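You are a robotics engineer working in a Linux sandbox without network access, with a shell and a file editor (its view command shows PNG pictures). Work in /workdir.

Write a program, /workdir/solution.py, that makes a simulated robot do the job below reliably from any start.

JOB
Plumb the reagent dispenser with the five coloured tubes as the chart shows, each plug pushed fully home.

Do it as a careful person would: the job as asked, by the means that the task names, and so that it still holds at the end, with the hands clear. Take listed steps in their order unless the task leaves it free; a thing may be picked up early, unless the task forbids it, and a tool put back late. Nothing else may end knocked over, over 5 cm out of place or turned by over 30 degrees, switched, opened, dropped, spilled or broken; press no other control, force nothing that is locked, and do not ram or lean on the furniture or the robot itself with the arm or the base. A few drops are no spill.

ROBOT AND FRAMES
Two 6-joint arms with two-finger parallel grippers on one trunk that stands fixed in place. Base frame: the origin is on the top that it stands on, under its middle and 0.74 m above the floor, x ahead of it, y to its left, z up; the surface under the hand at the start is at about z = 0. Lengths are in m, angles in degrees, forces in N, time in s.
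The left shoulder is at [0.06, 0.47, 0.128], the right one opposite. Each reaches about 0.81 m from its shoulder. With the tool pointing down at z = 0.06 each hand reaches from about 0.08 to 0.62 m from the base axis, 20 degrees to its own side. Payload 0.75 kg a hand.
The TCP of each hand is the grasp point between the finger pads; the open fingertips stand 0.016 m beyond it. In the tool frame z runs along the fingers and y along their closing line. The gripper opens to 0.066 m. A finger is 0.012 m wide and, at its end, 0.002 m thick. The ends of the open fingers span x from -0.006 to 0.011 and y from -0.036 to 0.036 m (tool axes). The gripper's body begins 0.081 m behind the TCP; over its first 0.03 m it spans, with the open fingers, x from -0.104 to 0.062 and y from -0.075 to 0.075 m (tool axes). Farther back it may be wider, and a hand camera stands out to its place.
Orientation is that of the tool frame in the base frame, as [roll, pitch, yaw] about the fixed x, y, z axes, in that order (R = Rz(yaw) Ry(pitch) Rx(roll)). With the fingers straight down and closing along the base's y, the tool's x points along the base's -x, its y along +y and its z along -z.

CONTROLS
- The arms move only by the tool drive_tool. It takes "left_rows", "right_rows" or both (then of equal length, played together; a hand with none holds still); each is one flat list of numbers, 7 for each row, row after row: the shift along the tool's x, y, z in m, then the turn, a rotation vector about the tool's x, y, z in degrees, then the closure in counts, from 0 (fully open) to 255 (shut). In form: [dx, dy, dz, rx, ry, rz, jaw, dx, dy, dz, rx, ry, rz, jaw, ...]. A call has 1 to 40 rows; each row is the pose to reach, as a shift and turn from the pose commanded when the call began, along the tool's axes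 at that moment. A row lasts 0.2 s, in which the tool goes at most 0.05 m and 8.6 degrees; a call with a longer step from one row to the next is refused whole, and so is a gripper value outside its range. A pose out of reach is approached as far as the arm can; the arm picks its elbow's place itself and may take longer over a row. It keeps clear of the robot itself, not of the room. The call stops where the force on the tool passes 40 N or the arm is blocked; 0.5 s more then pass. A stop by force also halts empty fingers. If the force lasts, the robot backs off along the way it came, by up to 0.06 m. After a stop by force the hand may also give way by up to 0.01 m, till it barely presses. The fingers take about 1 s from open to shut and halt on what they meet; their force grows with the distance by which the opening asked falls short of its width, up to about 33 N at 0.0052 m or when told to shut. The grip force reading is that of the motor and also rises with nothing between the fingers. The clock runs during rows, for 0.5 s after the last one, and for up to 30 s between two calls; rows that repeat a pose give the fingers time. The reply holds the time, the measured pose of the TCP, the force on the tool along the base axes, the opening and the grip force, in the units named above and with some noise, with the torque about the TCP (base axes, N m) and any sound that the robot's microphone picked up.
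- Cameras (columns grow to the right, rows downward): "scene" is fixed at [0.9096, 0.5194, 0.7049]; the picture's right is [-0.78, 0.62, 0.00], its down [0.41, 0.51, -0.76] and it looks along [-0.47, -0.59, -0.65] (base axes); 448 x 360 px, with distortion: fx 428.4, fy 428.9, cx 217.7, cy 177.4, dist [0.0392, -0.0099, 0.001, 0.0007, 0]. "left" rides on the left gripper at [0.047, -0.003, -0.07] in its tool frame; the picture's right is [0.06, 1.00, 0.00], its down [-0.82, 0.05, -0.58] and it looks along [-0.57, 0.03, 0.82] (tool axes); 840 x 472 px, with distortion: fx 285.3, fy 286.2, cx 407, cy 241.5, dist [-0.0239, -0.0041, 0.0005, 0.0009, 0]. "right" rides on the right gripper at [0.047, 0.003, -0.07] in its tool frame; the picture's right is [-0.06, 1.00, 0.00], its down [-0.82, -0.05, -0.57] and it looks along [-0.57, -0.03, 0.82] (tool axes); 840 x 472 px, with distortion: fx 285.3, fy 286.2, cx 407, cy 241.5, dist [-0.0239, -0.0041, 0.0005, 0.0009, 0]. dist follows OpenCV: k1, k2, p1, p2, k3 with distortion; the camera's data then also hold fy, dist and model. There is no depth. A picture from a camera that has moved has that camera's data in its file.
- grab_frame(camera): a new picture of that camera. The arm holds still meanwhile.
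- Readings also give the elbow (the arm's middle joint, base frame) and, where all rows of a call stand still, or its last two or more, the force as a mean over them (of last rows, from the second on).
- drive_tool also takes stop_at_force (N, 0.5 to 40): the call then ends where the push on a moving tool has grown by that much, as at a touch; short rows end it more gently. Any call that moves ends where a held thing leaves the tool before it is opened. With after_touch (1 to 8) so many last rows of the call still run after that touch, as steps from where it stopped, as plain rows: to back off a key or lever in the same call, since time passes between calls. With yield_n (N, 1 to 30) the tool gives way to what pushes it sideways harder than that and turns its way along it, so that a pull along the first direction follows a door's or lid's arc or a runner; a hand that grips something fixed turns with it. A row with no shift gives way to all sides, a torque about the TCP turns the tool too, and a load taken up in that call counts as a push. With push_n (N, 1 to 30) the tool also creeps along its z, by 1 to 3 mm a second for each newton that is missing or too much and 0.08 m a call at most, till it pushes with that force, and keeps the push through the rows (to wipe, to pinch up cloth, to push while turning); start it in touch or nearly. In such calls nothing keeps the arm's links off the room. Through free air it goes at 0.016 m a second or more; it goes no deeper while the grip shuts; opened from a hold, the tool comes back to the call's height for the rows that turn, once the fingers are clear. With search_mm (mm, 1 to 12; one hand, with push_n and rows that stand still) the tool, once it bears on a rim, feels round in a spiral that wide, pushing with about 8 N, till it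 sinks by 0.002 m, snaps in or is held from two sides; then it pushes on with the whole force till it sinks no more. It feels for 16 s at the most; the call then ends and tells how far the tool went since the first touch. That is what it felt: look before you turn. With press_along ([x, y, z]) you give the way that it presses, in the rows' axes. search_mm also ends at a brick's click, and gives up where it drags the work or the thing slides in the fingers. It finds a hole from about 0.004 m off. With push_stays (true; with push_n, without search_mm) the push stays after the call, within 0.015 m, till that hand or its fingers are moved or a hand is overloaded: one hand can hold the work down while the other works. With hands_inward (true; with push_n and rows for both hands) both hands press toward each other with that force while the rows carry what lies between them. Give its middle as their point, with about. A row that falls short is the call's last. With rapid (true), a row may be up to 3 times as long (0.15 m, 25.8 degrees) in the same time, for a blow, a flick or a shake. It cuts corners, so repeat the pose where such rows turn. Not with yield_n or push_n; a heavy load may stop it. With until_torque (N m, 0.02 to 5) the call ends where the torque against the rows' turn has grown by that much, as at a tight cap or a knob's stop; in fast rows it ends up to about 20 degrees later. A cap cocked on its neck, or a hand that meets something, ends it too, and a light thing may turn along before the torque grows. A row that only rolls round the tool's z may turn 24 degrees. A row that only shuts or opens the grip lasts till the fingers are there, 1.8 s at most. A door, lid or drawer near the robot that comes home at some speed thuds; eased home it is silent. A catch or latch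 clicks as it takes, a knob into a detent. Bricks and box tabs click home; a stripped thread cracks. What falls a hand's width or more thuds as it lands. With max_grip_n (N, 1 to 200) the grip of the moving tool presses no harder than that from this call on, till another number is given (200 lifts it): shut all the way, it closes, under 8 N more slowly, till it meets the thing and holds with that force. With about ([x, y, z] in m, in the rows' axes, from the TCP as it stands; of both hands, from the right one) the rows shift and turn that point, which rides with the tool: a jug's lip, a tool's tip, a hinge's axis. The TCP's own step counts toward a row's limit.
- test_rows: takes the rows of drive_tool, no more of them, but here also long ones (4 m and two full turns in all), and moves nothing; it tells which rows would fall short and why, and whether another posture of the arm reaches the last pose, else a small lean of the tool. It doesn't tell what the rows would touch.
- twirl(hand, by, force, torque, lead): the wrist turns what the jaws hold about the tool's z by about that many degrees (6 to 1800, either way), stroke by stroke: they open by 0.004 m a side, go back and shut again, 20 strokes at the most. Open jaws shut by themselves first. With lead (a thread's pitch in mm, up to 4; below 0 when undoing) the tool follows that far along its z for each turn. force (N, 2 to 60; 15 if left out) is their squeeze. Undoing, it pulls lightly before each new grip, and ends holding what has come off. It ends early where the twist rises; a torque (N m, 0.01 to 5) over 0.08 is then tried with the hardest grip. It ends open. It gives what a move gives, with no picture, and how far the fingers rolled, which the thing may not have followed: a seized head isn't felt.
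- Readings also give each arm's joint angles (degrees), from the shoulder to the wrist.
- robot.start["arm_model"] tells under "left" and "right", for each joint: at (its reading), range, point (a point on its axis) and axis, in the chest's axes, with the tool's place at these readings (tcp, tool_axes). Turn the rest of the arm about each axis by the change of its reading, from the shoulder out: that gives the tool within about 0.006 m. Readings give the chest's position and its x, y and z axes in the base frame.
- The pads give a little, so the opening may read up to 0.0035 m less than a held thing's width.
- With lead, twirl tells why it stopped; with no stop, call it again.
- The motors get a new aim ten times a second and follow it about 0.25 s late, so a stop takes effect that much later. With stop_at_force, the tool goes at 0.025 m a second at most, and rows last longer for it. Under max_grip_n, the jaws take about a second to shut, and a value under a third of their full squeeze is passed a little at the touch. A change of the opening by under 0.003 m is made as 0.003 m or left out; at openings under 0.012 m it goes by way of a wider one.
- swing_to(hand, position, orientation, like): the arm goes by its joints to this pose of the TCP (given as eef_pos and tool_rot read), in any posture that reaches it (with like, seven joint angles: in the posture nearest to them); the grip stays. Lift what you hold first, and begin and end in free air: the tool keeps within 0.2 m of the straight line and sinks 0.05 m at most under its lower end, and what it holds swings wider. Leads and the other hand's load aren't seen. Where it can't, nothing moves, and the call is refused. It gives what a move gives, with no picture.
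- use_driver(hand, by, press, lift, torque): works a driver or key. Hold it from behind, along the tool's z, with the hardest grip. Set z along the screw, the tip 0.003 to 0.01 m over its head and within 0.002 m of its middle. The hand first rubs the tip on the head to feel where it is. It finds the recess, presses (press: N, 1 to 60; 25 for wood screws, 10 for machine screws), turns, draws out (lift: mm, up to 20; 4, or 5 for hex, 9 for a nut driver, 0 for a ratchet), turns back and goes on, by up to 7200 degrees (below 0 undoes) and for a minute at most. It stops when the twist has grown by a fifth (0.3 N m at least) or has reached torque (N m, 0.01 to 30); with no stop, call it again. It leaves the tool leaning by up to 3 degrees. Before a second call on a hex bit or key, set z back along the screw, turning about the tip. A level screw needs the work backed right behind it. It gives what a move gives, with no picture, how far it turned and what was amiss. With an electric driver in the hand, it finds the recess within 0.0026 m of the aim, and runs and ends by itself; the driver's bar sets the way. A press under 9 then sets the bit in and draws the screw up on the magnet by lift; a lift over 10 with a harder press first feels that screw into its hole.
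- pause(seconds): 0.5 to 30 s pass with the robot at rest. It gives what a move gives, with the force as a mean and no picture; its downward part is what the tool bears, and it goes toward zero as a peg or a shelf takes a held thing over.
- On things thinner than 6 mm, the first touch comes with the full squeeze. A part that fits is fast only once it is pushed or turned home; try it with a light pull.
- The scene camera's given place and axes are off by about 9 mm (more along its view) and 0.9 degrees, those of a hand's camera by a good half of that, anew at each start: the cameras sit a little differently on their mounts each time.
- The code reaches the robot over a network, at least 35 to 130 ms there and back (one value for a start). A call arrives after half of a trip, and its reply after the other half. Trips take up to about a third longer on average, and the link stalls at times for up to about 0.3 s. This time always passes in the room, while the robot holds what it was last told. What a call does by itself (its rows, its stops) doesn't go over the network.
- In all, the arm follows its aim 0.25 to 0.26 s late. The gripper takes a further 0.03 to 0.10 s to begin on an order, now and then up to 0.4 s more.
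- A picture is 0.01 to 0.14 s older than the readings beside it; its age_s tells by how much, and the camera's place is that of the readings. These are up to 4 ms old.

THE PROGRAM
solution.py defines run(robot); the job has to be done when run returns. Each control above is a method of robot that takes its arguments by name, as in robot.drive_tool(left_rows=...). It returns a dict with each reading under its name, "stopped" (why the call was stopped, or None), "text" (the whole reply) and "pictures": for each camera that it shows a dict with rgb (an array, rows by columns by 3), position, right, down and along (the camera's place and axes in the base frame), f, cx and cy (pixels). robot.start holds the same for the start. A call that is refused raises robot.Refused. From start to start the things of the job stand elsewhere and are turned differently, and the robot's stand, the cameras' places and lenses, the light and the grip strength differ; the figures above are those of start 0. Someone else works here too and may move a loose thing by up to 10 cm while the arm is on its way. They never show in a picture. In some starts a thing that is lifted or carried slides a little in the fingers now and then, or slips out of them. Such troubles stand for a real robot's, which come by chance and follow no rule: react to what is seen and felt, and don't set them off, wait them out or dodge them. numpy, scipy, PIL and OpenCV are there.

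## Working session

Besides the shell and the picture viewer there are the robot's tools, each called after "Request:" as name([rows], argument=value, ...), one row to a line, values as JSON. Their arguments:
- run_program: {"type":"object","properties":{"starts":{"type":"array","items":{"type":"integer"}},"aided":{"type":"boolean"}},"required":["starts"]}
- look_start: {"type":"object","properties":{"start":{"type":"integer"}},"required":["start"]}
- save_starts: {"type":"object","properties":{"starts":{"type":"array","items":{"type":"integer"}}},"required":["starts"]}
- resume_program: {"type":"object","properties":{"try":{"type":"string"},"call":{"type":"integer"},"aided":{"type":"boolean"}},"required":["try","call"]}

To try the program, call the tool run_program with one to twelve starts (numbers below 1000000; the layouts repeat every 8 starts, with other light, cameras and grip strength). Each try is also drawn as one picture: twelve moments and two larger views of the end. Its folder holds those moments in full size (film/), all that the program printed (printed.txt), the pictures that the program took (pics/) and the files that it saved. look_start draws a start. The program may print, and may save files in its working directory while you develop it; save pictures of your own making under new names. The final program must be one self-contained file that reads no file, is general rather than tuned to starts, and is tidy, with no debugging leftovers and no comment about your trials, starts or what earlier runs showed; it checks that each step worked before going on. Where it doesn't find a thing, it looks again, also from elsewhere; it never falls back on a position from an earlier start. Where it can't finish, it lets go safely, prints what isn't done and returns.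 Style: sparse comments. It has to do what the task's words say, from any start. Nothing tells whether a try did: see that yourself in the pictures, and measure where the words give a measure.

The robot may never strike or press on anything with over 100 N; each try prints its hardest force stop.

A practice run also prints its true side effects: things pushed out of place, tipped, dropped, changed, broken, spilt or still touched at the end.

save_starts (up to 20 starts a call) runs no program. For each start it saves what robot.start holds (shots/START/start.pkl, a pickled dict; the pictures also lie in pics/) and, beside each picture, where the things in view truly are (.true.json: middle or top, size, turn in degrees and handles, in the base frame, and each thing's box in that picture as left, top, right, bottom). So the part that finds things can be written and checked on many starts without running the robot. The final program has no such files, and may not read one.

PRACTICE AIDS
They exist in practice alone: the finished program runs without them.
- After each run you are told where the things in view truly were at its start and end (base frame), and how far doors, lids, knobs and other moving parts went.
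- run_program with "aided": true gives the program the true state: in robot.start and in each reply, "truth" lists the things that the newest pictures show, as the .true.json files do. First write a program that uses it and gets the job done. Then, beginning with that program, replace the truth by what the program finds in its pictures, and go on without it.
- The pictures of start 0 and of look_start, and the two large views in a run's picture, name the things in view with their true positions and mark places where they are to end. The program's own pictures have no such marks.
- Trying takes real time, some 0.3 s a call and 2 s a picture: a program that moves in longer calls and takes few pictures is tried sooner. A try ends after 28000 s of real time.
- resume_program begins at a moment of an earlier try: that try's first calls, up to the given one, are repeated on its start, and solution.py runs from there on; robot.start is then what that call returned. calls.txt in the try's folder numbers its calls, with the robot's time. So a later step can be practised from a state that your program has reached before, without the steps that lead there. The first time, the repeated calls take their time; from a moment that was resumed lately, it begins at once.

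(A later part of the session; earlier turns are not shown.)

```bash
cd /workdir; cat dev/spy.py dev/rec.py dev/full.py dev/r1.py dev/lg.py dev/pics.py; cat src/p2_model.py; ls runs | tail -20
```

```text
from rec import *
import re
VERB=[1]
def truth(job,col):
    return [((np.array(t['centre'])-Rec.F).round(3).tolist(),t['yaw'],t['tilt']) for t in job.link.readings.get('truth',[]) if t['name']==col+' plug']
def true_lean(arm):
    T=[t for t in truth(Rec.job,arm.held.colour) if norm(t[0]-arm.tool.out(PAD))<.03]
    if not T: return ''
    leans=np.arange(-180,180,1.); err=np.abs(angle(ry(leans)[...,2]@arm.tool.R.T,-UP)-T[0][2])
    return '/'.join(f'{leans[i]:.0f}' for i in range(360) if err[i]<=err[i-1] and err[i]<err[(i+1)%360])
def P_(*a,**k): print(*a,**k,file=Rec.log,flush=True)
def spy():
    Rec.ims=[]; Rec.log=open('log.txt','w'); Rec.presses=[]
    if hasattr(Job,'_spied'): return
    Job._spied=1
    f0=core.follow_plug; i0=Job.inspect; s0=Job.spot_hanging; l0=Job.locate; p0=core.sight_port; h0=core.standing_height; pr0=Arm.press; a0=Job.advance
    def follow_plug(plug,view):
        r=f0(plug,view)
        if r is None: Rec.ims.append(label(crop(view,plug.frame.p,[plug.frame],100,2),f'lost {view.n}')); return r
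        P_(' follow',view.n,(plug.frame.step_to(r.frame)*D6).round(1),'tilt',round(angle(r.axis,-UP))); return r
    ra0=core.fit_held
    def fit_held(*a): f=ra0(*a); Rec.shares.append(f'{Plug(0,f.frame).lean:.0f}/{f.match:.2f}'); return f
    core.fit_held=fit_held; Rec.shares=[]
    lg0=Arm.limit_grip
    def limit_grip(self,force):
        lg0(self,force); P=self.tool; P_(' limit',force,'force',self.reading('finger_force'),'gap',self.gap,'pad',P.out(PAD).round(4),'hd',round(heading(P.R[:,0]+P.R[:,2])),'lean',round(angle(P.R[:,2],level(heading(P.R[:,0]+P.R[:,2])))),'F',self.reading('wrist_force'),self.held and truth(Rec.job,self.held.colour))
    Arm.limit_grip=limit_grip
    sc0=Planner.schedule
    def schedule(self,wanted,plugs,stacked): r=sc0(self,wanted,plugs,stacked); P_('stacked',stacked,[(c,{a.side[0]:p for a,p in ps.items()}) for c,ps in r]); return r
    Planner.schedule=schedule
    def inspect(arm,*g):
        Rec.shares=[]; h=arm.held.frame; v=i0(arm,*g); g=arm.grasp; P_(' held',arm.side[0],v.n,'gap',arm.gap,'pad',(g.out(PAD)*1e3).round(1),'lean',angle(g.R[:,2],UP).round(1),'chg',round(norm(h.p-arm.held.frame.p)*1e3,1),angle(h.R[:,2],arm.held.axis).round(1),*Rec.shares,'T',true_lean(arm))
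        return v
    def spot(self,tube,c,place,near):
        p,cord=s0(self,tube,c,place,near); o=self.room.other(c); H=o.tool@o.held.frame; port=tube.ports[c]; w=self.planner.grasps_for(c,p,port,tube.partner(port),cord=cord,near=near)
        P_(' hanging want',place.round(3),'at',p.frame.p.round(3),'held',o.side[0],H.p.round(3),H.R[:,2].round(2),'tilt',round(angle(p.axis,-UP)),'cost',w and round(w[0][0],1),'lean',w and round(angle(w[0][2].R[:,2],UP)),'clear',w and round(self.room.free(c,c.chain.solve(w[0][1]@w[0][2]),[cord],gap=.036)*1e3))
        return p,cord
    def sight_port(view,port,plugged,screens):
        f=p0(view,port,plugged,screens); Rec.last=(view,f,screens,plugged); return f
    def locate(self,arm,port):
        fix=l0(self,arm,port); v,f,sc,pl=Rec.last; P=fix@arm.tool@arm.held.frame; tip=P.out(NOSE.z[1]*UP)-mouth(port); d=level(heading(f.frame.R[:,2]))
        P_(' port',port,'hd',round(heading(P.R[:,2]-fix.R@arm.tool.R[:,2])),'fix',(v.pose.step_to(f.frame)*D6).round(1),f.found,round(f.share,2),'tip',(np.array([tip@d,tip@np.cross(UP,d),tip[2]])*1e3).round(1),'tilt',angle(P.R[:,2],-UP).round(1))
        w=v.at(f.frame); im=canvas(w,3)
        for g in dispenser_edges(w.pose.p,pl,[s.placed(fix) for s in sc]): dots(im,w,g.points,(0,255,0),3)
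        for g in plug_edges(P.into(w.pose.p),arm.held.colour,True): dots(im,w,P.out(g.points),(255,0,255),3)
        u=(w.project(mouth(port)+.008*UP)*3).astype(int).clip(0,[2500,1400]); Rec.ims.append(label(cv2.copyMakeBorder(im,300,300,300,300,0)[u[1]+100:u[1]+500,u[0]+100:u[0]+500][::-1,::-1].copy(),f'{port} {v.n}'))
        return fix
    def standing_height(view,port,colour):
        r=h0(view,port,colour); s=seat_frame(port,0).p; tr=[round((t[0][2]-s[2])*1e3,1) for t in truth(Rec.job,colour) if norm(t[0]-s)<.012]
        P_(' home',port,view.n,r and round(r*1e3,1),'true',[float(x) for x in tr],f'd{norm(s-view.pose.p)*100:.0f} e{90-angle(view.pose.p-s,UP):.0f}'); Rec.homes.append(r and round(r*1e3,1))
        if r is None or r>.0015: Rec.ims.append(label(crop(view,mouth(port),[seat_frame(port,0)],100,2)[::-1,::-1].copy(),f'home {view.n}'))
        return r
    def press(self,pose,force):
        n=len(self.link.heard); pr0(self,pose,force); P=self.tool@self.held.frame; port=min(PORTS,key=lambda p:abs(PORTS[p][0]-P.p[1])); P_(f' [{force}N',round((P.p[2]-seat_frame(port,0).p[2])*1e3,1),self.link.heard[n+7:]+']',end='')
        if force==1: Rec.presses.append(port)
    def advance(self,tube,stuck):
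        check(self); P_(f'\n## call {Rec.calls} t={self.link.readings["time"]:.0f} cpu={time.process_time()-Rec.t0:.0f}',tube.colour,'seated',self.seated(tube),'held',[a.side[0] for a in self.holders()],'unsure',list(self.unsure),'STUCK'*stuck)
        try: a0(self,tube,stuck)
        except Trouble as e:
            P_('\n TROUBLE',Rec.calls,e,truth(self,tube.colour),[l.split(', in ')[-1] for l in traceback.format_exc().splitlines() if 'src/p' in l]); print(f'@{Rec.calls}',end=' '); raise
    t0=Survey.trace; g0=Survey.gauge; go0=core.follow
    def trace(self):
        n=Rec.pics; c=time.process_time(); t0(self); P_('\n traced',list(range(n+1,Rec.pics+1)),{k:len(v) for k,v in self.room.thicket.cells.items()},'cpu',round(time.process_time()-c))
        Rec.orthos.append(ortho(self.room.thicket.cells)); mont.mont(Rec.orthos[-6:],'o.png',3,.7)
    def gauge(self):
        n=Rec.pics; r=g0(self); P_('\n gauged',Rec.pics-n,{k:v and round(float(v)*1e3,1) for k,v in r.items()}); print('gauge',Rec.pics-n,[v and round(float(v)*1e3,1) for v in r.values()]); return r
    def follow(arms,path,pace=.035):
        room=Rec.job.room; p=dense(np.concatenate([[[a.q for a in arms]],path]),3.)
        for k,a in enumerate(arms):
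            b=room.brush(a,p[:,k],0); d=np.sum(b*norm(np.gradient(room.spheres(a,p[:,k])[0],axis=0)))
            if d>1e-4: P_(f' <drag {a.side[0]} c{Rec.calls} {d*1e6:.0f} deepest {b.max()*1e3:.0f}>',end='')
        go0(arms,path,pace)
    ld0=Job.let_go
    def let_go(arm):
        if arm.held: P=arm.tool@arm.held.frame; P.p[2]<.06 and P_(' laid',arm.side[0],P.p.round(3),round(heading(P.R[:,2])),'dip',round(angle(P.R[:,2],UP)-90))
        ld0(arm)
    Job.let_go=staticmethod(let_go)
    j0=Job.__init__
    def init(self,robot): j0(self,robot); Rec.job=self
    Job.__init__=init
    Survey.trace=trace; Survey.gauge=gauge; core.follow=follow; Rec.orthos=[]
    Rec.homes=[]
    core.standing_height=standing_height; Arm.press=press; Job.advance=advance
    core.follow_plug=follow_plug; Job.inspect=staticmethod(inspect); Job.spot_hanging=spot; Job.locate=locate; core.sight_port=sight_port
def label(im,t): cv2.putText(im,t,(4,24),0,.8,(0,255,255),2); return im
def frame_of(shot): return np.array([.125,.05,0]) if shot%8 in(1,6,7) else np.array([.375,0,0])
def resume(robot,d,n):
    shot=int(d.split('start')[1]); patch(robot,f'/workdir/runs/{d}/start.pkl',n); spy(); link=Link(robot); job=load(f'/workdir/runs/{d}/state{n}.pkl',link); Rec.F=frame_of(shot); Rec.job=job; return upgrade(job,d)
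def fresh(robot):
    pickle.dump(dict(robot.start),open('start.pkl','wb')); patch(robot); spy(); Rec.F=frame_of(int(os.getcwd().split('start')[1]))
def finish(cols=6,s=.6):
    if Rec.ims: mont.mont(Rec.ims[-30:],'m.png',cols,s)
    import collections; import resource; print('MB',resource.getrusage(resource.RUSAGE_SELF).ru_maxrss//1000,'calls',Rec.calls,'cpu',round(time.process_time()-Rec.t0),'pecks',list(collections.Counter(Rec.presses).values()),'homes',[float(h) if h is not None else h for h in Rec.homes])
class Dummy:
    def __init__(s,r): s.readings=r; s.heard=''
def off(d,n):
    d=glob.glob(f'/workdir/runs/{d}*')[0]; r=pickle.load(open(f'{d}/read{n}.pkl','rb')); return upgrade(load(f'{d}/state{n}.pkl',Dummy(r)),os.path.basename(d))
def check(job):
    fv=[a.finger_views for a in job.arms]; job.room.thicket.field=None
    for a in job.arms: a.finger_views=[None]*4
    save(job); pickle.dump({k:v for k,v in job.link.readings.items() if k!='pictures'},open(f'read{Rec.calls}.pkl','wb'))
    for a,f in zip(job.arms,fv): a.finger_views=f
def brief(r,a):
    s=a.side; return f"t={r['time']} stop={r['stopped']} F={r[s+'_wrist_force']} w={r[s+'_width']} "+' '.join(l for l in r['text'].split('\n') if not l.startswith(('left','right','chest','time')))

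def upgrade(job,d):
    if not hasattr(job.room,'thicket'):
        job.room.thicket=Thicket(); L=pickle.load(open(f'/workdir/runs/{d}/looks.pkl','rb'))
        for a in job.arms: a.wide_view=oldview(f'/workdir/runs/{d}',[e['n'] for e in L if e['side']==a.side and e['gap']>.06][0])
        for t in job.tubes: t.between_tails=t.length-.07
    for t in job.tubes: t.regrips=getattr(t,'regrips',0)
    if not hasattr(job.survey,'swatches'): job.survey.swatches=job.room.chart[1].frame.out(on_chart([KEY_ACROSS]*5,KEY_UP))
    return job
BGR={'red':(0,0,255),'yellow':(0,200,220),'blue':(255,60,0),'green':(0,160,0),'orange':(0,120,255)}
def ortho(clouds,arms=()):
    im=np.full((2*340,760,3),255,np.uint8)
    def px(p,k): return (int(400+p[1]*1000),int(170+p[0]*1000)) if k==0 else (int(400+p[1]*1000),int(670-p[2]*1000))
    for k in (0,1):
        for b in (PLATE,VALVE,PUMP,RACK,NOZZLE_HEAD): cv2.rectangle(im,px(b.lo,k),px(b.hi,k),(160,160,160),1)
        for port in PORTS: cv2.circle(im,px(mouth(port),k),8,(100,100,100),1)
        for c,P in clouds.items():
            for p in P: cv2.circle(im,px(p,k),2,BGR[c],-1)
        for C,R in arms:
            for p,r in zip(C,R): cv2.circle(im,px(p,k),int(r*1000),(200,0,200),1)
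    return im
"""dev harness: logs looks, saves state at checkpoints"""
from draw import *
import mont,os,traceback,core
D6=np.array([1e3,1e3,1e3,57.3,57.3,57.3])
class Rec:
    cap=800; calls=0; looks=[]; t0=time.process_time()
def patch(robot,shot=None,calls=0):
    Rec.calls=calls; Rec.looks=[]; Rec.pics=0
    if shot is not None:
        if robot.start.get('pictures'): open('skip','w')
        z=pickle.load(open(shot,'rb')); pickle.dump(z,open('start.pkl','wb')); robot.start['pictures']=z['pictures']; robot.start['arm_model']=z['arm_model']
    if hasattr(Link,'_call'): return
    Link._call=Link.call; Arm._look=Arm.look
    def call(self,name,**k):
        if Rec.calls>=Rec.cap: raise RuntimeError('cap')
        Rec.calls+=1; Rec.pics+=name=='grab_frame'; return self._call(name,**k)
    def look(self):
        v=self._look(); v.n=Rec.pics; v.side=self.side
        Rec.looks.append(dict(n=Rec.pics,call=Rec.calls,side=self.side,pose=v.pose,mount=self.mount,gap=self.gap,q=self.q,truth=self.link.readings.get('truth'))); pickle.dump(Rec.looks,open('looks.pkl','wb')); return v
    Link.call=call; Arm.look=look
class P(pickle.Pickler):
    def persistent_id(self,o):
        if isinstance(o,Link): return ('link',)
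        if isinstance(o,View): return ('view',getattr(o,'dir',os.getcwd()),getattr(o,'n',None),getattr(o,'side',None),o.pose.p.tolist(),o.pose.R.tolist(),np.packbits(o.mask).tobytes()) if hasattr(o,'n') else ('none',)
def save(obj,name=None): P(open(name or f'state{Rec.calls}.pkl','wb')).dump(obj)
def picture(d,n,side):
    fs=sorted((x for x in glob.glob(d+'/pics/*.png') if '/000_' not in x),key=lambda x:int(os.path.basename(x).split('_')[0]))
    if os.path.exists(d+'/skip'): fs=fs[1:]
    f=fs[n-1][:-4]; assert f.endswith(side),(f,side); j=json.load(open(f+'.json')); j=j.get('camera',j); j['rgb']=cv2.imread(f+'.png')[...,::-1]; return j
def load(f,link=None):
    class U(pickle.Unpickler):
        def persistent_load(self,i):
            if i[0]=='link': return link
            if i[0]=='none': return None
            v=View(picture(*i[1:4])); v.dir,v.n,v.side=i[1:4]; v.pose=Pose(i[4],i[5]); v.mask=np.unpackbits(np.frombuffer(i[6],np.uint8)).reshape(v.mask.shape)>0; return v
    return U(open(f,'rb')).load()
def oldview(d,n):
    e=[e for e in pickle.load(open(d+'/looks.pkl','rb')) if e['n']==n][0]; v=View(picture(d,n,e['side'])); v.pose=e['pose']; mask_fingers(v,e['mount'],e['gap'],2); v.e=e; return v
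def crop(v,P,frames=(),half=90,scale=3):
    im=canvas(v,scale)
    for f in frames: dots(im,v,f.out(np.r_[hexagon(BODY_HALF),hexagon(-BODY_HALF),[[0,0,NOSE.z[1]],[0,0,SLEEVE.z[0]]]]),scale=scale)
    u=(v.project(P)*scale).astype(int).clip(0,[im.shape[1],im.shape[0]]); h=half*scale
    return cv2.copyMakeBorder(im,h,h,h,h,0)[u[1]:u[1]+2*h,u[0]:u[0]+2*h].copy()
from spy import *
def run(robot):
    fresh(robot)
    try: core.run(robot)
    except Exception: print('CAP' if Rec.calls>=Rec.cap else traceback.format_exc()[-900:])
    finish()
from spy import *
def run(robot):
    job=resume(robot,'029_start3',274)
    try:
        job.trace(); job.plumb(job.tubes[-1]); job.trace(); job.check_ports(); print(job.unsure); job.clear_hands(job.tubes[0])
    except Exception: print(traceback.format_exc()[-900:])
    check(job); finish()
import sys,re,glob
d=glob.glob(f'/workdir/runs/{sys.argv[1]}*')[0]; a,b=int(sys.argv[2]),int(sys.argv[3]); on=False
for l in open(d+'/log.txt'):
    m=re.match(r'## call (\d+)',l)
    if m: on=a<=int(m[1])<=b
    if on and l.strip():
        l=re.sub(r'\s+',' ',l).replace('[ ','[').replace(' ]',']').replace("'",'').replace('advance, ','')
        print(l[:250])
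import sys,glob,os,mont
d=glob.glob(f'/workdir/runs/{sys.argv[1]}*')[0]
fs=sorted((x for x in glob.glob(d+'/pics/*.png') if '/000_' not in x),key=lambda x:int(os.path.basename(x).split('_')[0]))
if os.path.exists(d+'/skip'): fs=fs[1:]
import cv2
ims=[]
for n in sys.argv[4:]:
    im=cv2.imread(fs[int(n)-1]); im=im if 'scene' in fs[int(n)-1] else im[::-1,::-1].copy(); cv2.putText(im,n+' '+fs[int(n)-1].split('_')[-1][:-4],(4,24),0,.8,(0,255,255),2); ims.append(im)
mont.mont(ims,'/workdir/tmp/m.png',int(sys.argv[2]),float(sys.argv[3]))


# ---------------------------------------------------------------- the things, in their own frames

# Dispenser frame: on the table under the row of ports, x to its front, y from the bottles to the nozzle.
PORTS = {"bottle A": (-0.293, 0.119), "bottle B": (-0.225, 0.119), "bottle C": (-0.157, 0.119),
         "valve 1": (-0.072, 0.060), "valve 2": (-0.036, 0.060), "valve 3": (0.0, 0.060), "valve OUT": (0.036, 0.060),
         "pump IN": (0.102, 0.072), "pump OUT": (0.142, 0.072), "nozzle": (0.222, 0.106)}
COLLAR_RADIUS, COLLAR_HEIGHT, BORE_RADIUS = 0.0095, 0.0055, 0.0033
CAP_RADIUS, CAP_Z = 0.0204, (0.098, 0.1125)
PLATE = Box((-0.045, 0.045), (-0.36, 0.284), (0, 0.005))
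VALVE = Box((-0.0305, 0.0305), (-0.0925, 0.056), (0.005, 0.053))
PUMP = Box((-0.0303, 0.0303), (0.08, 0.1643), (0.005, 0.0652))
RACK = Box((-0.03, 0.03), (-0.338, -0.112), (0.005, 0.097))
NOZZLE_HEAD = Box((-0.037, 0.021), (0.202, 0.242), (0.085, 0.1))
NOZZLE_STAND = Box((-0.037, 0.018), (0.206, 0.238), (0.005, 0.085))
CAPS = [Post((0, y), CAP_RADIUS, CAP_Z) for name, (y, _) in PORTS.items() if name.startswith("bottle")]
COLLARS = [Post((0, y), COLLAR_RADIUS, (z - COLLAR_HEIGHT, z)) for y, z in PORTS.values()]
DISPENSER = [PLATE, VALVE, PUMP, RACK, NOZZLE_HEAD, NOZZLE_STAND] + CAPS + COLLARS
BENCH = Box((-0.15, 0.4), (-0.6, 0.6), (-0.1, 0.3))
MAST = Post((0, 0), 0.05, (0, 1.0))

# Chart frame: on the table under the middle of the board's front edge; the print is placed across and up the board.
COLOURS = ("red", "yellow", "blue", "green", "orange")
CHART_FACE = Pose(R=ry(-30))
CHART = [Box((-0.012, 0), (-0.21, 0.21), (0, 0.305), CHART_FACE), Box((-0.195, -0.12), (-0.21, 0.21), (0, 0.2))]
KEY_ACROSS, KEY_UP = -0.176, (0.121, 0.0975, 0.074, 0.0505, 0.027)
DOTS_ACROSS, DOTS_UP = np.array([-0.1765, -0.1345, -0.0925, -0.046, -0.0125, 0.021, 0.0545, 0.097, 0.131, 0.1795]), 0.191

# Plug frame: in the middle of the hexagonal body, z toward the nose, y through two corners of the hexagon.
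BODY_HALF, BODY_RADIUS, BODY_FLAT = 0.011, 0.0081, 0.007
NOSE = Post((0, 0), 0.0026, (BODY_HALF, 0.021))
SLEEVE = Post((0, 0), 0.0033, (-0.019, -BODY_HALF))
TUBE_RADIUS, TAIL = 0.002, -0.035 * UP


def stem(port):
    """A seated plug with the start of its tube."""
    y, z = PORTS[port]
    return [Post((0, y), BODY_RADIUS, (0, z + 2 * BODY_HALF)), Post((0, y), SLEEVE.radius, (0, z + 0.04))]


def mouth(port):
    return np.array([0, *PORTS[port]])
024_start3
024_start8
025_start3
025_start8
026_start3
027_start3
028_start3
029_start1
029_start3
030_start3
031_start12
031_start13
031_start8
032_start16
033_start17
033_start19
033_start20
033_start21
033_start22
033_start24
```

Request:
run_program(starts=[26,27,28,29,32,25,30], aided=true)

```text
start 26: the program ran to its end; ended at 142 s after 84 calls; force stops 0; side effects: none; picture: runs/034_start26/film.png
truly, at the start (base frame, m): red tube middle [0.478, -0.254, 0.003]; red plug middle [0.501, -0.132, 0.007], turned -81.0 degrees; red plug middle [0.465, -0.131, 0.007], turned -81.0 degrees; yellow tube middle [0.48, 0.136, 0.003]; yellow plug middle [0.51, 0.022, 0.007], turned -68.0 degrees; yellow plug middle [0.475, 0.018, 0.007], turned -93.0 degrees; blue tube middle [0.556, 0.274, 0.003]; blue plug middle [0.562, 0.186, 0.007], turned -94.0 degrees; blue plug middle [0.527, 0.191, 0.007], turned -94.0 degrees; green tube middle [0.584, -0.021, 0.003]; green plug middle [0.574, -0.105, 0.007], turned -107.0 degrees; green plug middle [0.54, -0.093, 0.007], turned -98.0 degrees; orange tube middle [0.604, -0.29, 0.003]; orange plug middle [0.592, -0.202, 0.007], turned -63.0 degrees; orange plug middle [0.558, -0.214, 0.007], turned -67.0 degrees; rinse bottle middle [0.375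, -0.157, 0.064], turned 90.0 degrees
truly, at the end (base frame, m): red tube middle [0.478, -0.254, 0.003]; red plug middle [0.501, -0.132, 0.007], turned -117.0 degrees; red plug middle [0.465, -0.131, 0.007], turned -81.0 degrees; yellow tube middle [0.48, 0.136, 0.003]; yellow plug middle [0.511, 0.021, 0.007], turned -72.0 degrees; yellow plug middle [0.475, 0.018, 0.007], turned -93.0 degrees; blue tube middle [0.556, 0.274, 0.003]; blue plug middle [0.562, 0.186, 0.007], turned -94.0 degrees; blue plug middle [0.527, 0.191, 0.007], turned -94.0 degrees; green tube middle [0.514, -0.192, 0.007]; green plug middle [0.607, -0.13, 0.007], turned 113.0 degrees; green plug middle [0.543, -0.298, 0.011], turned -41.0 degrees; orange tube middle [0.604, -0.29, 0.003]; orange plug middle [0.592, -0.202, 0.007], turned -63.0 degrees; orange plug middle [0.558, -0.214, 0.007], turned -67.0 degrees; buffer bottle middle [0.375, -0.293, 0.064], turned 90.0 degrees
prepared 35
Traceback (most recent call last):
  File "/workdir/dev/e16.py", line 15, in run
    a=job.holders()[0]; job.dangle(tube,a); job.inspect(a); job.lay_down(tube,a); job.retire()
      ~~~~~~~~~~~~~^^^
IndexError: list index out of range

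MB 516 calls 84 cpu 23 pecks [] homes []

start 27: the program ran to its end; ended at 155 s after 91 calls; force stops 0; side effects: plumb yellow tube b is still touched; picture: runs/034_start27/film.png
truly, at the start (base frame, m): red tube middle [0.484, -0.177, 0.003]; red plug middle [0.508, -0.055, 0.007], turned -81.0 degrees; red plug middle [0.472, -0.053, 0.007], turned -81.0 degrees; yellow tube middle [0.495, 0.207, 0.003]; yellow plug middle [0.494, 0.085, 0.007], turned -153.0 degrees; yellow plug middle [0.461, 0.099, 0.007], turned -173.0 degrees; blue tube middle [0.544, 0.256, 0.003]; blue plug middle [0.559, 0.169, 0.007], turned -88.0 degrees; blue plug middle [0.523, 0.17, 0.007], turned -88.0 degrees; green tube middle [0.566, 0.011, 0.003]; green plug middle [0.582, -0.072, 0.007], turned -90.0 degrees; green plug middle [0.546, -0.07, 0.007], turned -81.0 degrees; orange tube middle [0.564, -0.338, 0.003]; orange plug middle [0.567, -0.25, 0.007], turned -74.0 degrees; orange plug middle [0.531, -0.256, 0.007], turned -77.0 degrees; rinse bottle middle [0.375, -0.157, 0.064], turned 90.0 degrees
truly, at the end (base frame, m): red tube middle [0.484, -0.213, 0.003]; red plug middle [0.532, -0.1, 0.007], turned -87.0 degrees; red plug middle [0.516, -0.095, 0.007], turned -171.0 degrees; yellow tube middle [0.495, 0.213, 0.011]; yellow plug middle [0.494, 0.088, 0.007], turned -150.0 degrees; yellow plug middle [0.466, 0.111, 0.041], turned -50.0 degrees; blue tube middle [0.544, 0.256, 0.003]; blue plug middle [0.559, 0.169, 0.007], turned -88.0 degrees; blue plug middle [0.523, 0.17, 0.007], turned -87.0 degrees; green tube middle [0.504, -0.311, 0.01]; green plug middle [0.583, -0.218, 0.01], turned 169.0 degrees; green plug middle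 [0.531, -0.428, 0.011], turned -17.0 degrees; orange tube middle [0.564, -0.338, 0.003]; orange plug middle [0.567, -0.25, 0.007], turned -129.0 degrees; orange plug middle [0.531, -0.256, 0.007], turned -47.0 degrees; buffer bottle middle [0.375, -0.293, 0.064], turned 90.0 degrees
prepared 36
MB 518 calls 91 cpu 20 pecks [] homes []

start 28: the program ran to its end; ended at 152 s after 78 calls; force stops 0; side effects: plumb yellow tube b is still touched; picture: runs/034_start28/film.png
truly, at the start (base frame, m): red tube middle [0.474, -0.253, 0.003]; red plug middle [0.497, -0.131, 0.007], turned -85.0 degrees; red plug middle [0.461, -0.13, 0.007], turned -78.0 degrees; yellow tube middle [0.49, 0.08, 0.003]; yellow plug middle [0.503, -0.041, 0.007], turned -94.0 degrees; yellow plug middle [0.468, -0.031, 0.007], turned -122.0 degrees; blue tube middle [0.532, 0.146, 0.003]; blue plug middle [0.56, 0.062, 0.007], turned -80.0 degrees; blue plug middle [0.524, 0.058, 0.007], turned -81.0 degrees; green tube middle [0.57, 0.021, 0.003]; green plug middle [0.6, -0.044, 0.007], turned -91.0 degrees; green plug middle [0.564, -0.044, 0.007], turned -174.0 degrees; orange tube middle [0.525, -0.28, 0.003]; orange plug middle [0.555, -0.197, 0.007], turned -93.0 degrees; orange plug middle [0.519, -0.191, 0.007], turned -94.0 degrees; rinse bottle middle [0.375, -0.157, 0.064], turned 90.0 degrees
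truly, at the end (base frame, m): red tube middle [0.474, -0.253, 0.003]; red plug middle [0.497, -0.131, 0.007], turned -85.0 degrees; red plug middle [0.461, -0.13, 0.007], turned -78.0 degrees; yellow tube middle [0.484, 0.084, 0.01]; yellow plug middle [0.491, -0.043, 0.007], turned -113.0 degrees; yellow plug middle [0.471, -0.017, 0.041], turned -41.0 degrees; blue tube middle [0.532, 0.143, 0.003]; blue plug middle [0.553, 0.058, 0.007], turned -101.0 degrees; blue plug middle [0.526, 0.055, 0.007], turned -65.0 degrees; green tube middle [0.554, 0.255, 0.004]; green plug middle [0.503, 0.16, 0.011], turned -28.0 degrees; green plug middle [0.485, 0.333, 0.007], turned -5.0 degrees; orange tube middle [0.525, -0.28, 0.003]; orange plug middle [0.555, -0.197, 0.007], turned -93.0 degrees; orange plug middle [0.519, -0.191, 0.007], turned -94.0 degrees; rinse bottle middle [0.375, -0.157, 0.064], turned 90.0 degrees
prepared 38
MB 505 calls 78 cpu 26 pecks [] homes []

start 29: the program ran to its end; ended at 131 s after 82 calls; force stops 0; side effects: none; picture: runs/034_start29/film.png
truly, at the start (base frame, m): red tube middle [0.478, -0.282, 0.003]; red plug middle [0.487, -0.158, 0.007], turned -74.0 degrees; red plug middle [0.451, -0.161, 0.007], turned -74.0 degrees; yellow tube middle [0.5, 0.025, 0.003]; yellow plug middle [0.508, -0.09, 0.007], turned -127.0 degrees; yellow plug middle [0.465, -0.093, 0.007], turned -97.0 degrees; blue tube middle [0.583, 0.234, 0.003]; blue plug middle [0.605, 0.148, 0.007], turned -84.0 degrees; blue plug middle [0.569, 0.146, 0.007], turned -83.0 degrees; green tube middle [0.575, 0.033, 0.003]; green plug middle [0.535, -0.049, 0.007], turned -123.0 degrees; green plug middle [0.49, 0.011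, 0.007], turned 52.0 degrees; orange tube middle [0.566, -0.215, 0.003]; orange plug middle [0.58, -0.127, 0.007], turned -82.0 degrees; orange plug middle [0.544, -0.129, 0.007], turned -85.0 degrees; rinse bottle middle [0.375, -0.157, 0.064], turned 90.0 degrees
truly, at the end (base frame, m): red tube middle [0.478, -0.282, 0.003]; red plug middle [0.487, -0.158, 0.007], turned -146.0 degrees; red plug middle [0.451, -0.161, 0.007], turned -74.0 degrees; yellow tube middle [0.517, -0.008, 0.003]; yellow plug middle [0.519, -0.135, 0.007], turned 0.0 degrees; yellow plug middle [0.458, -0.107, 0.007], turned -50.0 degrees; blue tube middle [0.583, 0.234, 0.003]; blue plug middle [0.605, 0.148, 0.007], turned -84.0 degrees; blue plug middle [0.569, 0.146, 0.007], turned -83.0 degrees; green tube middle [0.494, -0.215, 0.031]; green plug middle [0.549, -0.289, 0.012], turned 54.0 degrees; green plug middle [0.511, -0.11, 0.008], turned 171.0 degrees; orange tube middle [0.557, -0.228, 0.003]; orange plug middle [0.577, -0.144, 0.007], turned -55.0 degrees; orange plug middle [0.545, -0.138, 0.007], turned -86.0 degrees; buffer bottle middle [0.375, -0.293, 0.064], turned 90.0 degrees
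prepared 33
Traceback (most recent call last):
  File "/workdir/dev/e16.py", line 15, in run
    a=job.holders()[0]; job.dangle(tube,a); job.inspect(a); job.lay_down(tube,a); job.retire()
      ~~~~~~~~~~~~~^^^
IndexError: list index out of range

MB 503 calls 82 cpu 21 pecks [] homes []

start 32: the program ran to its end; ended at 219 s after 135 calls; force stops 0; side effects: plumb green tube b is still touched; picture: runs/034_start32/film.png
truly, at the start (base frame, m): red tube middle [0.557, -0.225, 0.005]; red plug middle [0.486, -0.119, 0.008], turned -143.0 degrees; red plug middle [0.468, -0.147, 0.007], turned 134.0 degrees; yellow tube middle [0.462, 0.119, 0.003]; yellow plug middle [0.506, 0.009, 0.007], turned -62.0 degrees; yellow plug middle [0.471, 0.001, 0.007], turned -86.0 degrees; blue tube middle [0.562, 0.24, 0.003]; blue plug middle [0.581, 0.153, 0.007], turned -86.0 degrees; blue plug middle [0.545, 0.153, 0.007], turned -86.0 degrees; green tube middle [0.56, 0.034, 0.003]; green plug middle [0.587, -0.045, 0.007], turned -82.0 degrees; green plug middle [0.551, -0.049, 0.007], turned -72.0 degrees; orange tube middle [0.555, -0.241, 0.006]; orange plug middle [0.6, -0.163, 0.008], turned 153.0 degrees; orange plug middle [0.566, -0.154, 0.008], turned 158.0 degrees; tubing chart middle [0.193, 0.145, 0.133], turned 80.0 degrees
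truly, at the end (base frame, m): red tube middle [0.557, -0.225, 0.005]; red plug middle [0.485, -0.122, 0.008], turned -141.0 degrees; red plug middle [0.467, -0.146, 0.007], turned 159.0 degrees; yellow tube middle [0.46, 0.12, 0.003]; yellow plug middle [0.488, 0.009, 0.007], turned -3.0 degrees; yellow plug middle [0.471, 0.001, 0.007], turned -11.0 degrees; blue tube middle [0.562, 0.24, 0.003]; blue plug middle [0.581, 0.153, 0.007], turned -86.0 degrees; blue plug middle [0.545, 0.153, 0.007], turned -86.0 degrees; green tube middle [0.515, -0.535, 0.028]; green plug middle [0.496, -0.505, 0.012], turned 63.0 degrees; green plug middle [0.508, -0.459, 0.042], turned 63.0 degrees; orange tube middle [0.557, -0.242, 0.006]; orange plug middle [0.615, -0.169, 0.008], turned 145.0 degrees; orange plug middle [0.566, -0.155, 0.008], turned 157.0 degrees; buffer bottle middle [0.375, -0.293, 0.064], turned 90.0 degrees
prepared 41
MB 524 calls 135 cpu 45 pecks [] homes []

start 25: the program ran to its end; ended at 162 s after 96 calls; force stops 0; side effects: plumb yellow tube b is still touched; picture: runs/034_start25/film.png
truly, at the start (base frame, m): red tube middle [0.206, -0.223, 0.004]; red plug middle [0.25, -0.11, 0.007], turned -16.0 degrees; red plug middle [0.219, -0.098, 0.007], turned -13.0 degrees; yellow tube middle [0.262, 0.153, 0.003]; yellow plug middle [0.252, 0.033, 0.007], turned -48.0 degrees; yellow plug middle [0.219, 0.048, 0.007], turned -128.0 degrees; blue tube middle [0.327, 0.291, 0.003]; blue plug middle [0.333, 0.202, 0.007], turned -93.0 degrees; blue plug middle [0.298, 0.207, 0.007], turned -144.0 degrees; green tube middle [0.268, 0.034, 0.003]; green plug middle [0.243, -0.032, 0.007], turned -37.0 degrees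; green plug middle [0.207, -0.025, 0.007], turned -123.0 degrees; orange tube middle [0.279, -0.289, 0.003]; orange plug middle [0.322, -0.211, 0.007], turned -96.0 degrees; orange plug middle [0.296, -0.204, 0.007], turned -120.0 degrees; rinse bottle middle [0.125, -0.107, 0.064], turned 90.0 degrees
truly, at the end (base frame, m): red tube middle [0.206, -0.223, 0.004]; red plug middle [0.25, -0.11, 0.007], turned -16.0 degrees; red plug middle [0.219, -0.098, 0.007], turned -13.0 degrees; yellow tube middle [0.301, 0.117, 0.015]; yellow plug middle [0.244, -0.068, 0.007], turned 59.0 degrees; yellow plug middle [0.266, 0.303, 0.042], turned -90.0 degrees; blue tube middle [0.327, 0.291, 0.003]; blue plug middle [0.333, 0.202, 0.007], turned -93.0 degrees; blue plug middle [0.298, 0.207, 0.007], turned -156.0 degrees; green tube middle [0.311, -0.035, 0.003]; green plug middle [0.266, -0.115, 0.007], turned 157.0 degrees; green plug middle [0.228, 0.015, 0.007], turned 99.0 degrees; orange tube middle [0.279, -0.289, 0.003]; orange plug middle [0.322, -0.211, 0.007], turned -96.0 degrees; orange plug middle [0.296, -0.204, 0.007], turned -120.0 degrees; dye bottle middle [0.125, -0.175, 0.064], turned 90.0 degrees
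prepared 33
MB 575 calls 96 cpu 26 pecks [] homes []

start 30: the program ran to its end; ended at 167 s after 88 calls; force stops 0; side effects: plumb yellow tube a is still touched; picture: runs/034_start30/film.png
truly, at the start (base frame, m): red tube middle [0.257, -0.205, 0.003]; red plug middle [0.249, -0.079, 0.007], turned -96.0 degrees; red plug middle [0.213, -0.093, 0.007], turned -87.0 degrees; yellow tube middle [0.263, 0.14, 0.003]; yellow plug middle [0.242, 0.024, 0.007], turned -66.0 degrees; yellow plug middle [0.209, 0.033, 0.007], turned -129.0 degrees; blue tube middle [0.329, 0.245, 0.004]; blue plug middle [0.32, 0.152, 0.007], turned -105.0 degrees; blue plug middle [0.262, 0.185, 0.011], turned 168.0 degrees; green tube middle [0.303, 0.082, 0.003]; green plug middle [0.32, 0.001, 0.007], turned -132.0 degrees; green plug middle [0.285, -0.001, 0.007], turned -91.0 degrees; orange tube middle [0.268, -0.218, 0.006]; orange plug middle [0.307, -0.14, 0.007], turned 83.0 degrees; orange plug middle [0.272, -0.128, 0.007], turned 77.0 degrees; rinse bottle middle [0.125, -0.107, 0.064], turned 90.0 degrees
truly, at the end (base frame, m): red tube middle [0.257, -0.205, 0.003]; red plug middle [0.249, -0.079, 0.007], turned -96.0 degrees; red plug middle [0.213, -0.093, 0.007], turned -87.0 degrees; yellow tube middle [0.265, 0.144, 0.011]; yellow plug middle [0.239, 0.037, 0.042], turned 10.0 degrees; yellow plug middle [0.209, 0.034, 0.007], turned -72.0 degrees; blue tube middle [0.33, 0.246, 0.004]; blue plug middle [0.321, 0.153, 0.007], turned -93.0 degrees; blue plug middle [0.262, 0.185, 0.011], turned 168.0 degrees; green tube middle [0.298, 0.26, 0.006]; green plug middle [0.255, 0.147, 0.007], turned 36.0 degrees; green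 plug middle [0.234, 0.362, 0.007], turned 124.0 degrees; orange tube middle [0.268, -0.218, 0.006]; orange plug middle [0.307, -0.14, 0.007], turned 83.0 degrees; orange plug middle [0.272, -0.128, 0.007], turned 77.0 degrees; rinse bottle middle [0.125, -0.107, 0.064], turned 90.0 degrees
prepared 48
MB 581 calls 88 cpu 36 pecks [] homes []
```

```bash
cd /workdir/dev; for s in 26 27 28 29 32 25 30; do echo "=== $s"; python lg.py 034_start$s 0 999 | grep -v '^ follow' | cut -c1-230; done
```

```text
=== 26
## call 35 t=61 cpu=17 green seated [] held [] unsure [] 
 held r 20 gap 0.0147 pad [0.7 0.1 -0.] lean 105.8 chg 2.3 0.1 106/0.39 T -76/104 
## call 51 t=97 cpu=18 green seated [] held [r] unsure [] 
 limit 200 force 33.1 gap 0.0147 pad [0.1769 -0.1414 0.0232] hd -45 lean 61 F [2.0, 2.3, 3.2] [([0.207, -0.142, 0.007], -83.0, 90), ([0.178, -0.143, 0.026], -45.0, 134)] 
 limit 200 force 33.3 gap 0.0147 pad [0.1843 -0.1456 0.0081] hd -45 lean 61 F [4.4, 6.6, 7.6] [([0.204, -0.137, 0.007], -123.0, 90), ([0.185, -0.147, 0.012], -43.0, 117)] 
 held r 21 gap 0.0147 pad [-0.6 0. -0.5] lean 89.9 chg 1.5 29.2 78/0.32 90/0.47 90/0.47 T -146/88 
## call 60 t=108 cpu=19 green seated [] held [r] unsure [] 
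 limit 200 force 32.8 gap 0.0147 pad [0.1804 -0.1461 0.0164] hd -45 lean 53 F [1.7, 2.6, 2.2] [([0.204, -0.137, 0.007], -61.0, 90), ([0.18, -0.147, 0.02], -45.0, 125)] 
 limit 200 force 33.3 gap 0.0147 pad [0.1832 -0.1471 0.0083] hd -45 lean 53 F [-8.9, -7.5, 4.1] [([0.204, -0.137, 0.007], -125.0, 90), ([0.183, -0.148, 0.013], -44.0, 119)] 
 held r 22 gap 0.0147 pad [-0.4 0.1 -0.4] lean 84.8 chg 0.4 31.8 53/0.31 85/0.46 85/0.46 T -155/83 
## call 69 t=117 cpu=20 green seated [] held [r] unsure [] 
 limit 200 force 32.9 gap 0.0147 pad [0.1798 -0.1474 0.0157] hd -45 lean 53 F [1.8, 2.5, 2.1] [([0.203, -0.136, 0.007], -119.0, 90), ([0.18, -0.148, 0.02], -45.0, 119)] 
 limit 200 force 33.3 gap 0.0147 pad [0.1839 -0.1475 0.0082] hd -45 lean 53 F [-0.1, 1.0, 7.5] [([0.203, -0.136, 0.007], -128.0, 90), ([0.184, -0.148, 0.012], -44.0, 119)] 
 held r 23 gap 0.0147 pad [-0.6 0. -0.4] lean 84.2 chg 0.5 31.2 55/0.34 84/0.43 84/0.43 T -155/81 
## call 78 t=127 cpu=21 green seated [] held [r] unsure [] 
 laid r [0.166 -0.301 0.008] -75 dip 0 
=== 27
## call 36 t=62 cpu=15 green seated [] held [] unsure [] 
 held r 20 gap 0.0147 pad [0.3 -0.1 -1.5] lean 122.9 chg 0.9 2.1 124/0.43 T -60/120 
## call 51 t=91 cpu=16 green seated [] held [r] unsure [] 
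 limit 6 force 8.3 gap 0.0154 pad [0.1553 -0.1148 0.0189] hd -30 lean 78 F [4.4, 3.6, 2.9] [([0.212, -0.095, 0.007], -27.0, 90), ([0.158, -0.116, 0.021], -29.0, 132)] 
 limit 200 force 32.2 gap 0.0147 pad [0.1641 -0.1185 0.0076] hd -30 lean 78 F [4.6, 5.1, 8.2] [([0.212, -0.095, 0.007], -23.0, 90), ([0.167, -0.12, 0.01], -9.0, 105)] 
 held r 21 gap 0.0147 pad [0.3 -0.1 -0.8] lean 95.8 chg 0.7 17.9 95/0.50 103/0.41 96/0.50 T -117/93 
## call 60 t=103 cpu=17 green seated [] held [r] unsure [] 
 limit 6 force 8.9 gap 0.0154 pad [0.1774 -0.1432 0.0164] hd -45 lean 53 F [3.6, 4.3, 2.5] [([0.207, -0.109, 0.007], -114.0, 90), ([0.179, -0.145, 0.02], -37.0, 130)] 
 limit 200 force 31.8 gap 0.0128 pad [0.1834 -0.1489 0.0064] hd -45 lean 53 F [-6.8, -6.2, 3.0] [([0.208, -0.114, 0.007], -123.0, 90), ([0.185, -0.15, 0.011], 21.0, 105)] 
 held r 22 gap 0.0128 pad [-1.2 -0.2 -0.8] lean 63.0 chg 1.7 10.0 63/0.56 69/0.51 63/0.56 T -141/67 
 held r 23 gap 0.0128 pad [-2.3 -0.4 -1.3] lean 65.8 chg 1.2 2.9 68/0.59 T 67/83 
 laid r [0.14 -0.451 0.01] -90 dip 0 
## call 76 t=135 cpu=19 yellow seated [] held [] unsure [] 
 held l 28 gap 0.0147 pad [0.9 0.1 -3.2] lean 53.7 chg 2.9 0.9 54/0.60 T -127/53 
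=== 28
## call 38 t=77 cpu=23 green seated [] held [] unsure [] 
 held l 21 gap 0.0148 pad [2. 0. -6.3] lean 47.1 chg 4.7 1.0 47/0.48 T -132/46 
 held l 22 gap 0.0144 pad [2.2 -0. -6.2] lean 46.7 chg 0.3 0.6 45/0.39 T 45/135 
 laid l [0.115 0.359 0.009] 90 dip 0 
## call 62 t=132 cpu=25 yellow seated [] held [] unsure [] 
 held l 27 gap 0.0148 pad [1.6 0.1 -1.4] lean 52.1 chg 2.3 1.2 51/0.53 T -128/54 
=== 29
## call 33 t=53 cpu=16 green seated [] held [] unsure [] 
 held r 19 gap 0.0146 pad [-0. -0. 0.8] lean 106.0 chg 2.4 0.5 106/0.44 T -75/105 
## call 49 t=82 cpu=17 green seated [] held [r] unsure [] 
 limit 200 force 29.5 gap 0.0148 pad [0.1856 -0.1013 0.0219] hd 90 lean 61 F [2.4, 0.8, 3.2] [([0.186, -0.1, 0.025], 91.0, 134), ([0.149, -0.025, 0.007], -97.0, 90)] 
 limit 200 force 29.3 gap 0.0146 pad [0.1869 -0.0923 0.0082] hd 90 lean 61 F [-4.1, -2.8, 7.2] [([0.187, -0.092, 0.012], 92.0, 118), ([0.149, -0.025, 0.007], -66.0, 90)] 
 held r 20 gap 0.0146 pad [-0.6 -0.1 0.7] lean 86.4 chg 0.2 25.4 86/0.48 87/0.47 86/0.48 T -144/88 
## call 58 t=95 cpu=18 green seated [] held [r] unsure [] 
 limit 200 force 29.2 gap 0.0146 pad [0.185 -0.0969 0.0172] hd 90 lean 53 F [0.5, 0.7, 1.8] [([0.186, -0.097, 0.021], 93.0, 125), ([0.149, -0.025, 0.007], -95.0, 90)] 
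 limit 200 force 28.8 gap 0.0146 pad [0.1863 -0.0908 0.0093] hd 90 lean 53 F [2.5, 0.8, 7.2] [([0.187, -0.091, 0.013], 93.0, 123), ([0.149, -0.025, 0.007], -95.0, 90)] 
 held r 21 gap 0.0146 pad [-0.4 0. 0.8] lean 84.7 chg 0.7 31.7 61/0.35 85/0.41 78/0.38 T -159/85 
## call 67 t=104 cpu=19 green seated [] held [r] unsure [] 
 limit 200 force 28.9 gap 0.0146 pad [0.1854 -0.0953 0.017] hd 90 lean 53 F [-3.6, -1.4, 1.4] [([0.186, -0.095, 0.021], 93.0, 122), ([0.149, -0.025, 0.007], -94.0, 90)] 
 limit 200 force 28.9 gap 0.0146 pad [0.1872 -0.0905 0.0076] hd 90 lean 53 F [5.9, 1.6, 7.0] [([0.188, -0.091, 0.012], 94.0, 118), ([0.149, -0.025, 0.007], -82.0, 90)] 
 held r 22 gap 0.0146 pad [-1.5 -0.1 0.6] lean 77.9 chg 0.8 24.9 63/0.36 78/0.43 78/0.43 T -154/80 
## call 76 t=113 cpu=20 green seated [] held [r] unsure [] 
 laid r [0.166 -0.36 0.01] -90 dip 0 
=== 32
## call 41 t=69 cpu=35 green seated [] held [] unsure [] 
 held r 23 gap 0.0149 pad [-0.3 -0.1 -2.5] lean 122.2 chg 0.8 1.4 123/0.46 T -60/120 
## call 57 t=113 cpu=36 green seated [] held [r] unsure [] 
 limit 6 force 6.8 gap 0.0154 pad [0.1543 -0.0872 0.0208] hd -15 lean 77 F [-5.3, -4.5, 1.6] [([0.204, -0.119, 0.007], -4.0, 90), ([0.157, -0.087, 0.024], -17.0, 133)] 
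 limit 200 force 25.9 gap 0.0143 pad [0.1641 -0.0891 0.0075] hd -15 lean 77 F [11.7, 9.1, 0.2] [([0.204, -0.119, 0.007], -6.0, 90), ([0.167, -0.089, 0.011], -53.0, 106)] 
 held r 24 gap 0.0143 pad [-1.2 -0.2 -2.7] lean 103.2 chg 2.1 26.0 83/0.35 103/0.41 103/0.42 T -118/94 
## call 66 t=125 cpu=37 green seated [] held [r] unsure [] 
 limit 6 force 6.3 gap 0.0151 pad [0.1571 -0.1123 0.0208] hd -45 lean 58 F [-2.8, -1.7, 0.7] [([0.193, -0.116, 0.007], -152.0, 90), ([0.158, -0.113, 0.025], -66.0, 125)] 
 limit 200 force 25.8 gap 0.013 pad [0.1639 -0.1191 0.0071] hd -45 lean 58 F [-8.1, -9.3, 0.5] [([0.194, -0.116, 0.007], -162.0, 90), ([0.165, -0.121, 0.011], -110.0, 106)] 
 held r 25 gap 0.013 pad [-1.5 -0.2 -1.9] lean 69.5 chg 1.3 11.3 70/0.61 86/0.44 69/0.64 T -138/74 
## call 75 t=135 cpu=38 green seated [] held [r] unsure [] 
 limit 6 force 7.2 gap 0.0135 pad [0.1048 -0.2365 0.0103] hd -105 lean 53 F [-3.4, -3.5, 0.8] [([0.226, -0.14, 0.008], -107.0, 90), ([0.103, -0.238, 0.014], -163.0, 111)] 
 limit 200 force 25.9 gap 0.013 pad [0.1051 -0.2383 0.0066] hd -105 lean 53 F [-9.5, -6.9, 1.2] [([0.226, -0.14, 0.008], -107.0, 90), ([0.104, -0.24, 0.011], -171.0, 104)] 
 held r 26 gap 0.013 pad [-1.3 -0.4 -2.8] lean 73.2 chg 0.7 20.3 64/0.55 73/0.58 64/0.55 T -141/67 
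## call 84 t=146 cpu=38 green seated [] held [r] unsure [] 
 hanging want [0.14 0.06 0.07] at [0.137 0.098 0.087] held r [0.163 0.038 0.344] [0.4 -0.37 0.84] tilt 21 cost 1.6 lean 53 clear 16 
 held l 31 gap 0.013 pad [-0.3 0. -0.9] lean 53.0 chg 0.0 0.0 57/0.36 T 37/57 
 held r 32 gap 0.013 pad [-1.3 -0.3 -1.5] lean 71.9 chg 1.2 1.3 71/0.62 T 71/109 
 held l 33 gap 0.013 pad [-1.7 -0.2 0.8] lean 52.2 chg 2.2 1.3 52/0.50 T 55/86 
## call 108 t=192 cpu=43 yellow seated [] held [r] unsure [] 
 limit 6 force 6.6 gap 0.0135 pad [0.089 -0.4527 0.0123] hd 135 lean 53 F [0.3, -0.1, 1.6] [([0.111, -0.493, 0.008], 88.0, 90), ([0.086, -0.451, 0.015], 72.0, 106)] 
 limit 200 force 26.1 gap 0.013 pad [0.087 -0.4509 0.007] hd 135 lean 53 F [-1.7, 0.7, 5.1] [([0.111, -0.494, 0.007], 91.0, 90), ([0.085, -0.449, 0.01], 62.0, 100)] 
 held r 34 gap 0.013 pad [-1.4 0.5 -2.] lean 74.1 chg 1.0 21.2 61/0.53 74/0.54 61/0.53 T -137/63 
## call 117 t=202 cpu=43 yellow seated [] held [r] unsure [] 
 limit 6 force 6.6 gap 0.0135 pad [0.1072 -0.4537 0.0131] hd 135 lean 53 F [-0.4, -0.4, 2.3] [([0.115, -0.502, 0.011], 73.0, 71), ([0.105, -0.452, 0.016], 63.0, 100)] 
 limit 200 force 26.3 gap 0.013 pad [0.1067 -0.4513 0.0069] hd 135 lean 53 F [1.0, -1.8, 5.2] [([0.113, -0.502, 0.009], 90.0, 84), ([0.104, -0.45, 0.01], 62.0, 100)] 
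 held r 35 gap 0.013 pad [-1.5 0.5 -2.] lean 74.1 chg 1.0 21.1 57/0.50 74/0.52 62/0.51 T -137/63 
## call 126 t=211 cpu=44 yellow seated [] held [r] unsure [] 
 limit 6 force 7.2 gap 0.0135 pad [0.1278 -0.4529 0.013] hd 135 lean 53 F [0.8, 0.4, 1.4] [([0.121, -0.504, 0.012], 64.0, 61), ([0.125, -0.451, 0.016], 62.0, 99)] 
 limit 200 force 26.2 gap 0.013 pad [0.1262 -0.4503 0.0069] hd 135 lean 53 F [6.1, -0.5, 5.1] [([0.121, -0.504, 0.012], 65.0, 61), ([0.124, -0.449, 0.01], 63.0, 100)] 
 held r 36 gap 0.013 pad [-1.7 -0.2 -1.2] lean 62.6 chg 1.3 9.7 57/0.51 63/0.51 62/0.50 T -137/63 
=== 25
## call 33 t=56 cpu=18 green seated [] held [] unsure [] 
 held l 19 gap 0.015 pad [1.3 0.2 -1.7] lean 52.6 chg 1.6 0.4 53/0.51 T -127/53 
 held l 20 gap 0.015 pad [0.5 0.2 -1.6] lean 52.3 chg 0.8 0.5 52/0.59 T 52/128 
 laid l [0.164 -0.209 0.009] -90 dip 0 
## call 58 t=111 cpu=22 yellow seated [] held [] unsure [] 
 held l 25 gap 0.0133 pad [9.5 1.7 -2.2] lean 51.6 chg 6.4 7.2 50/0.52 T -129/53 
## call 74 t=128 cpu=23 yellow seated [] held [l] unsure [] 
 laid l [0.14 0.269 0.011] 90 dip 0 
## call 80 t=146 cpu=25 yellow seated [] held [] unsure [] 
 held l 30 gap 0.015 pad [0. 0.1 -1.] lean 49.0 chg 0.8 3.6 47/0.63 T -120/46 
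=== 30
## call 48 t=88 cpu=31 green seated [] held [] unsure [] 
 held l 26 gap 0.0148 pad [1.2 0.1 -1.9] lean 52.4 chg 1.2 0.5 52/0.43 T -127/53 
 held l 27 gap 0.0148 pad [0.4 -0. -1.8] lean 52.0 chg 0.8 0.7 51/0.48 T 53/127 
 laid l [0.115 0.328 0.009] 105 dip 0 
## call 72 t=149 cpu=35 yellow seated [] held [] unsure [] 
 held l 32 gap 0.0148 pad [1.1 0.1 -2.5] lean 52.9 chg 1.4 0.3 53/0.52 T -127/53 
```

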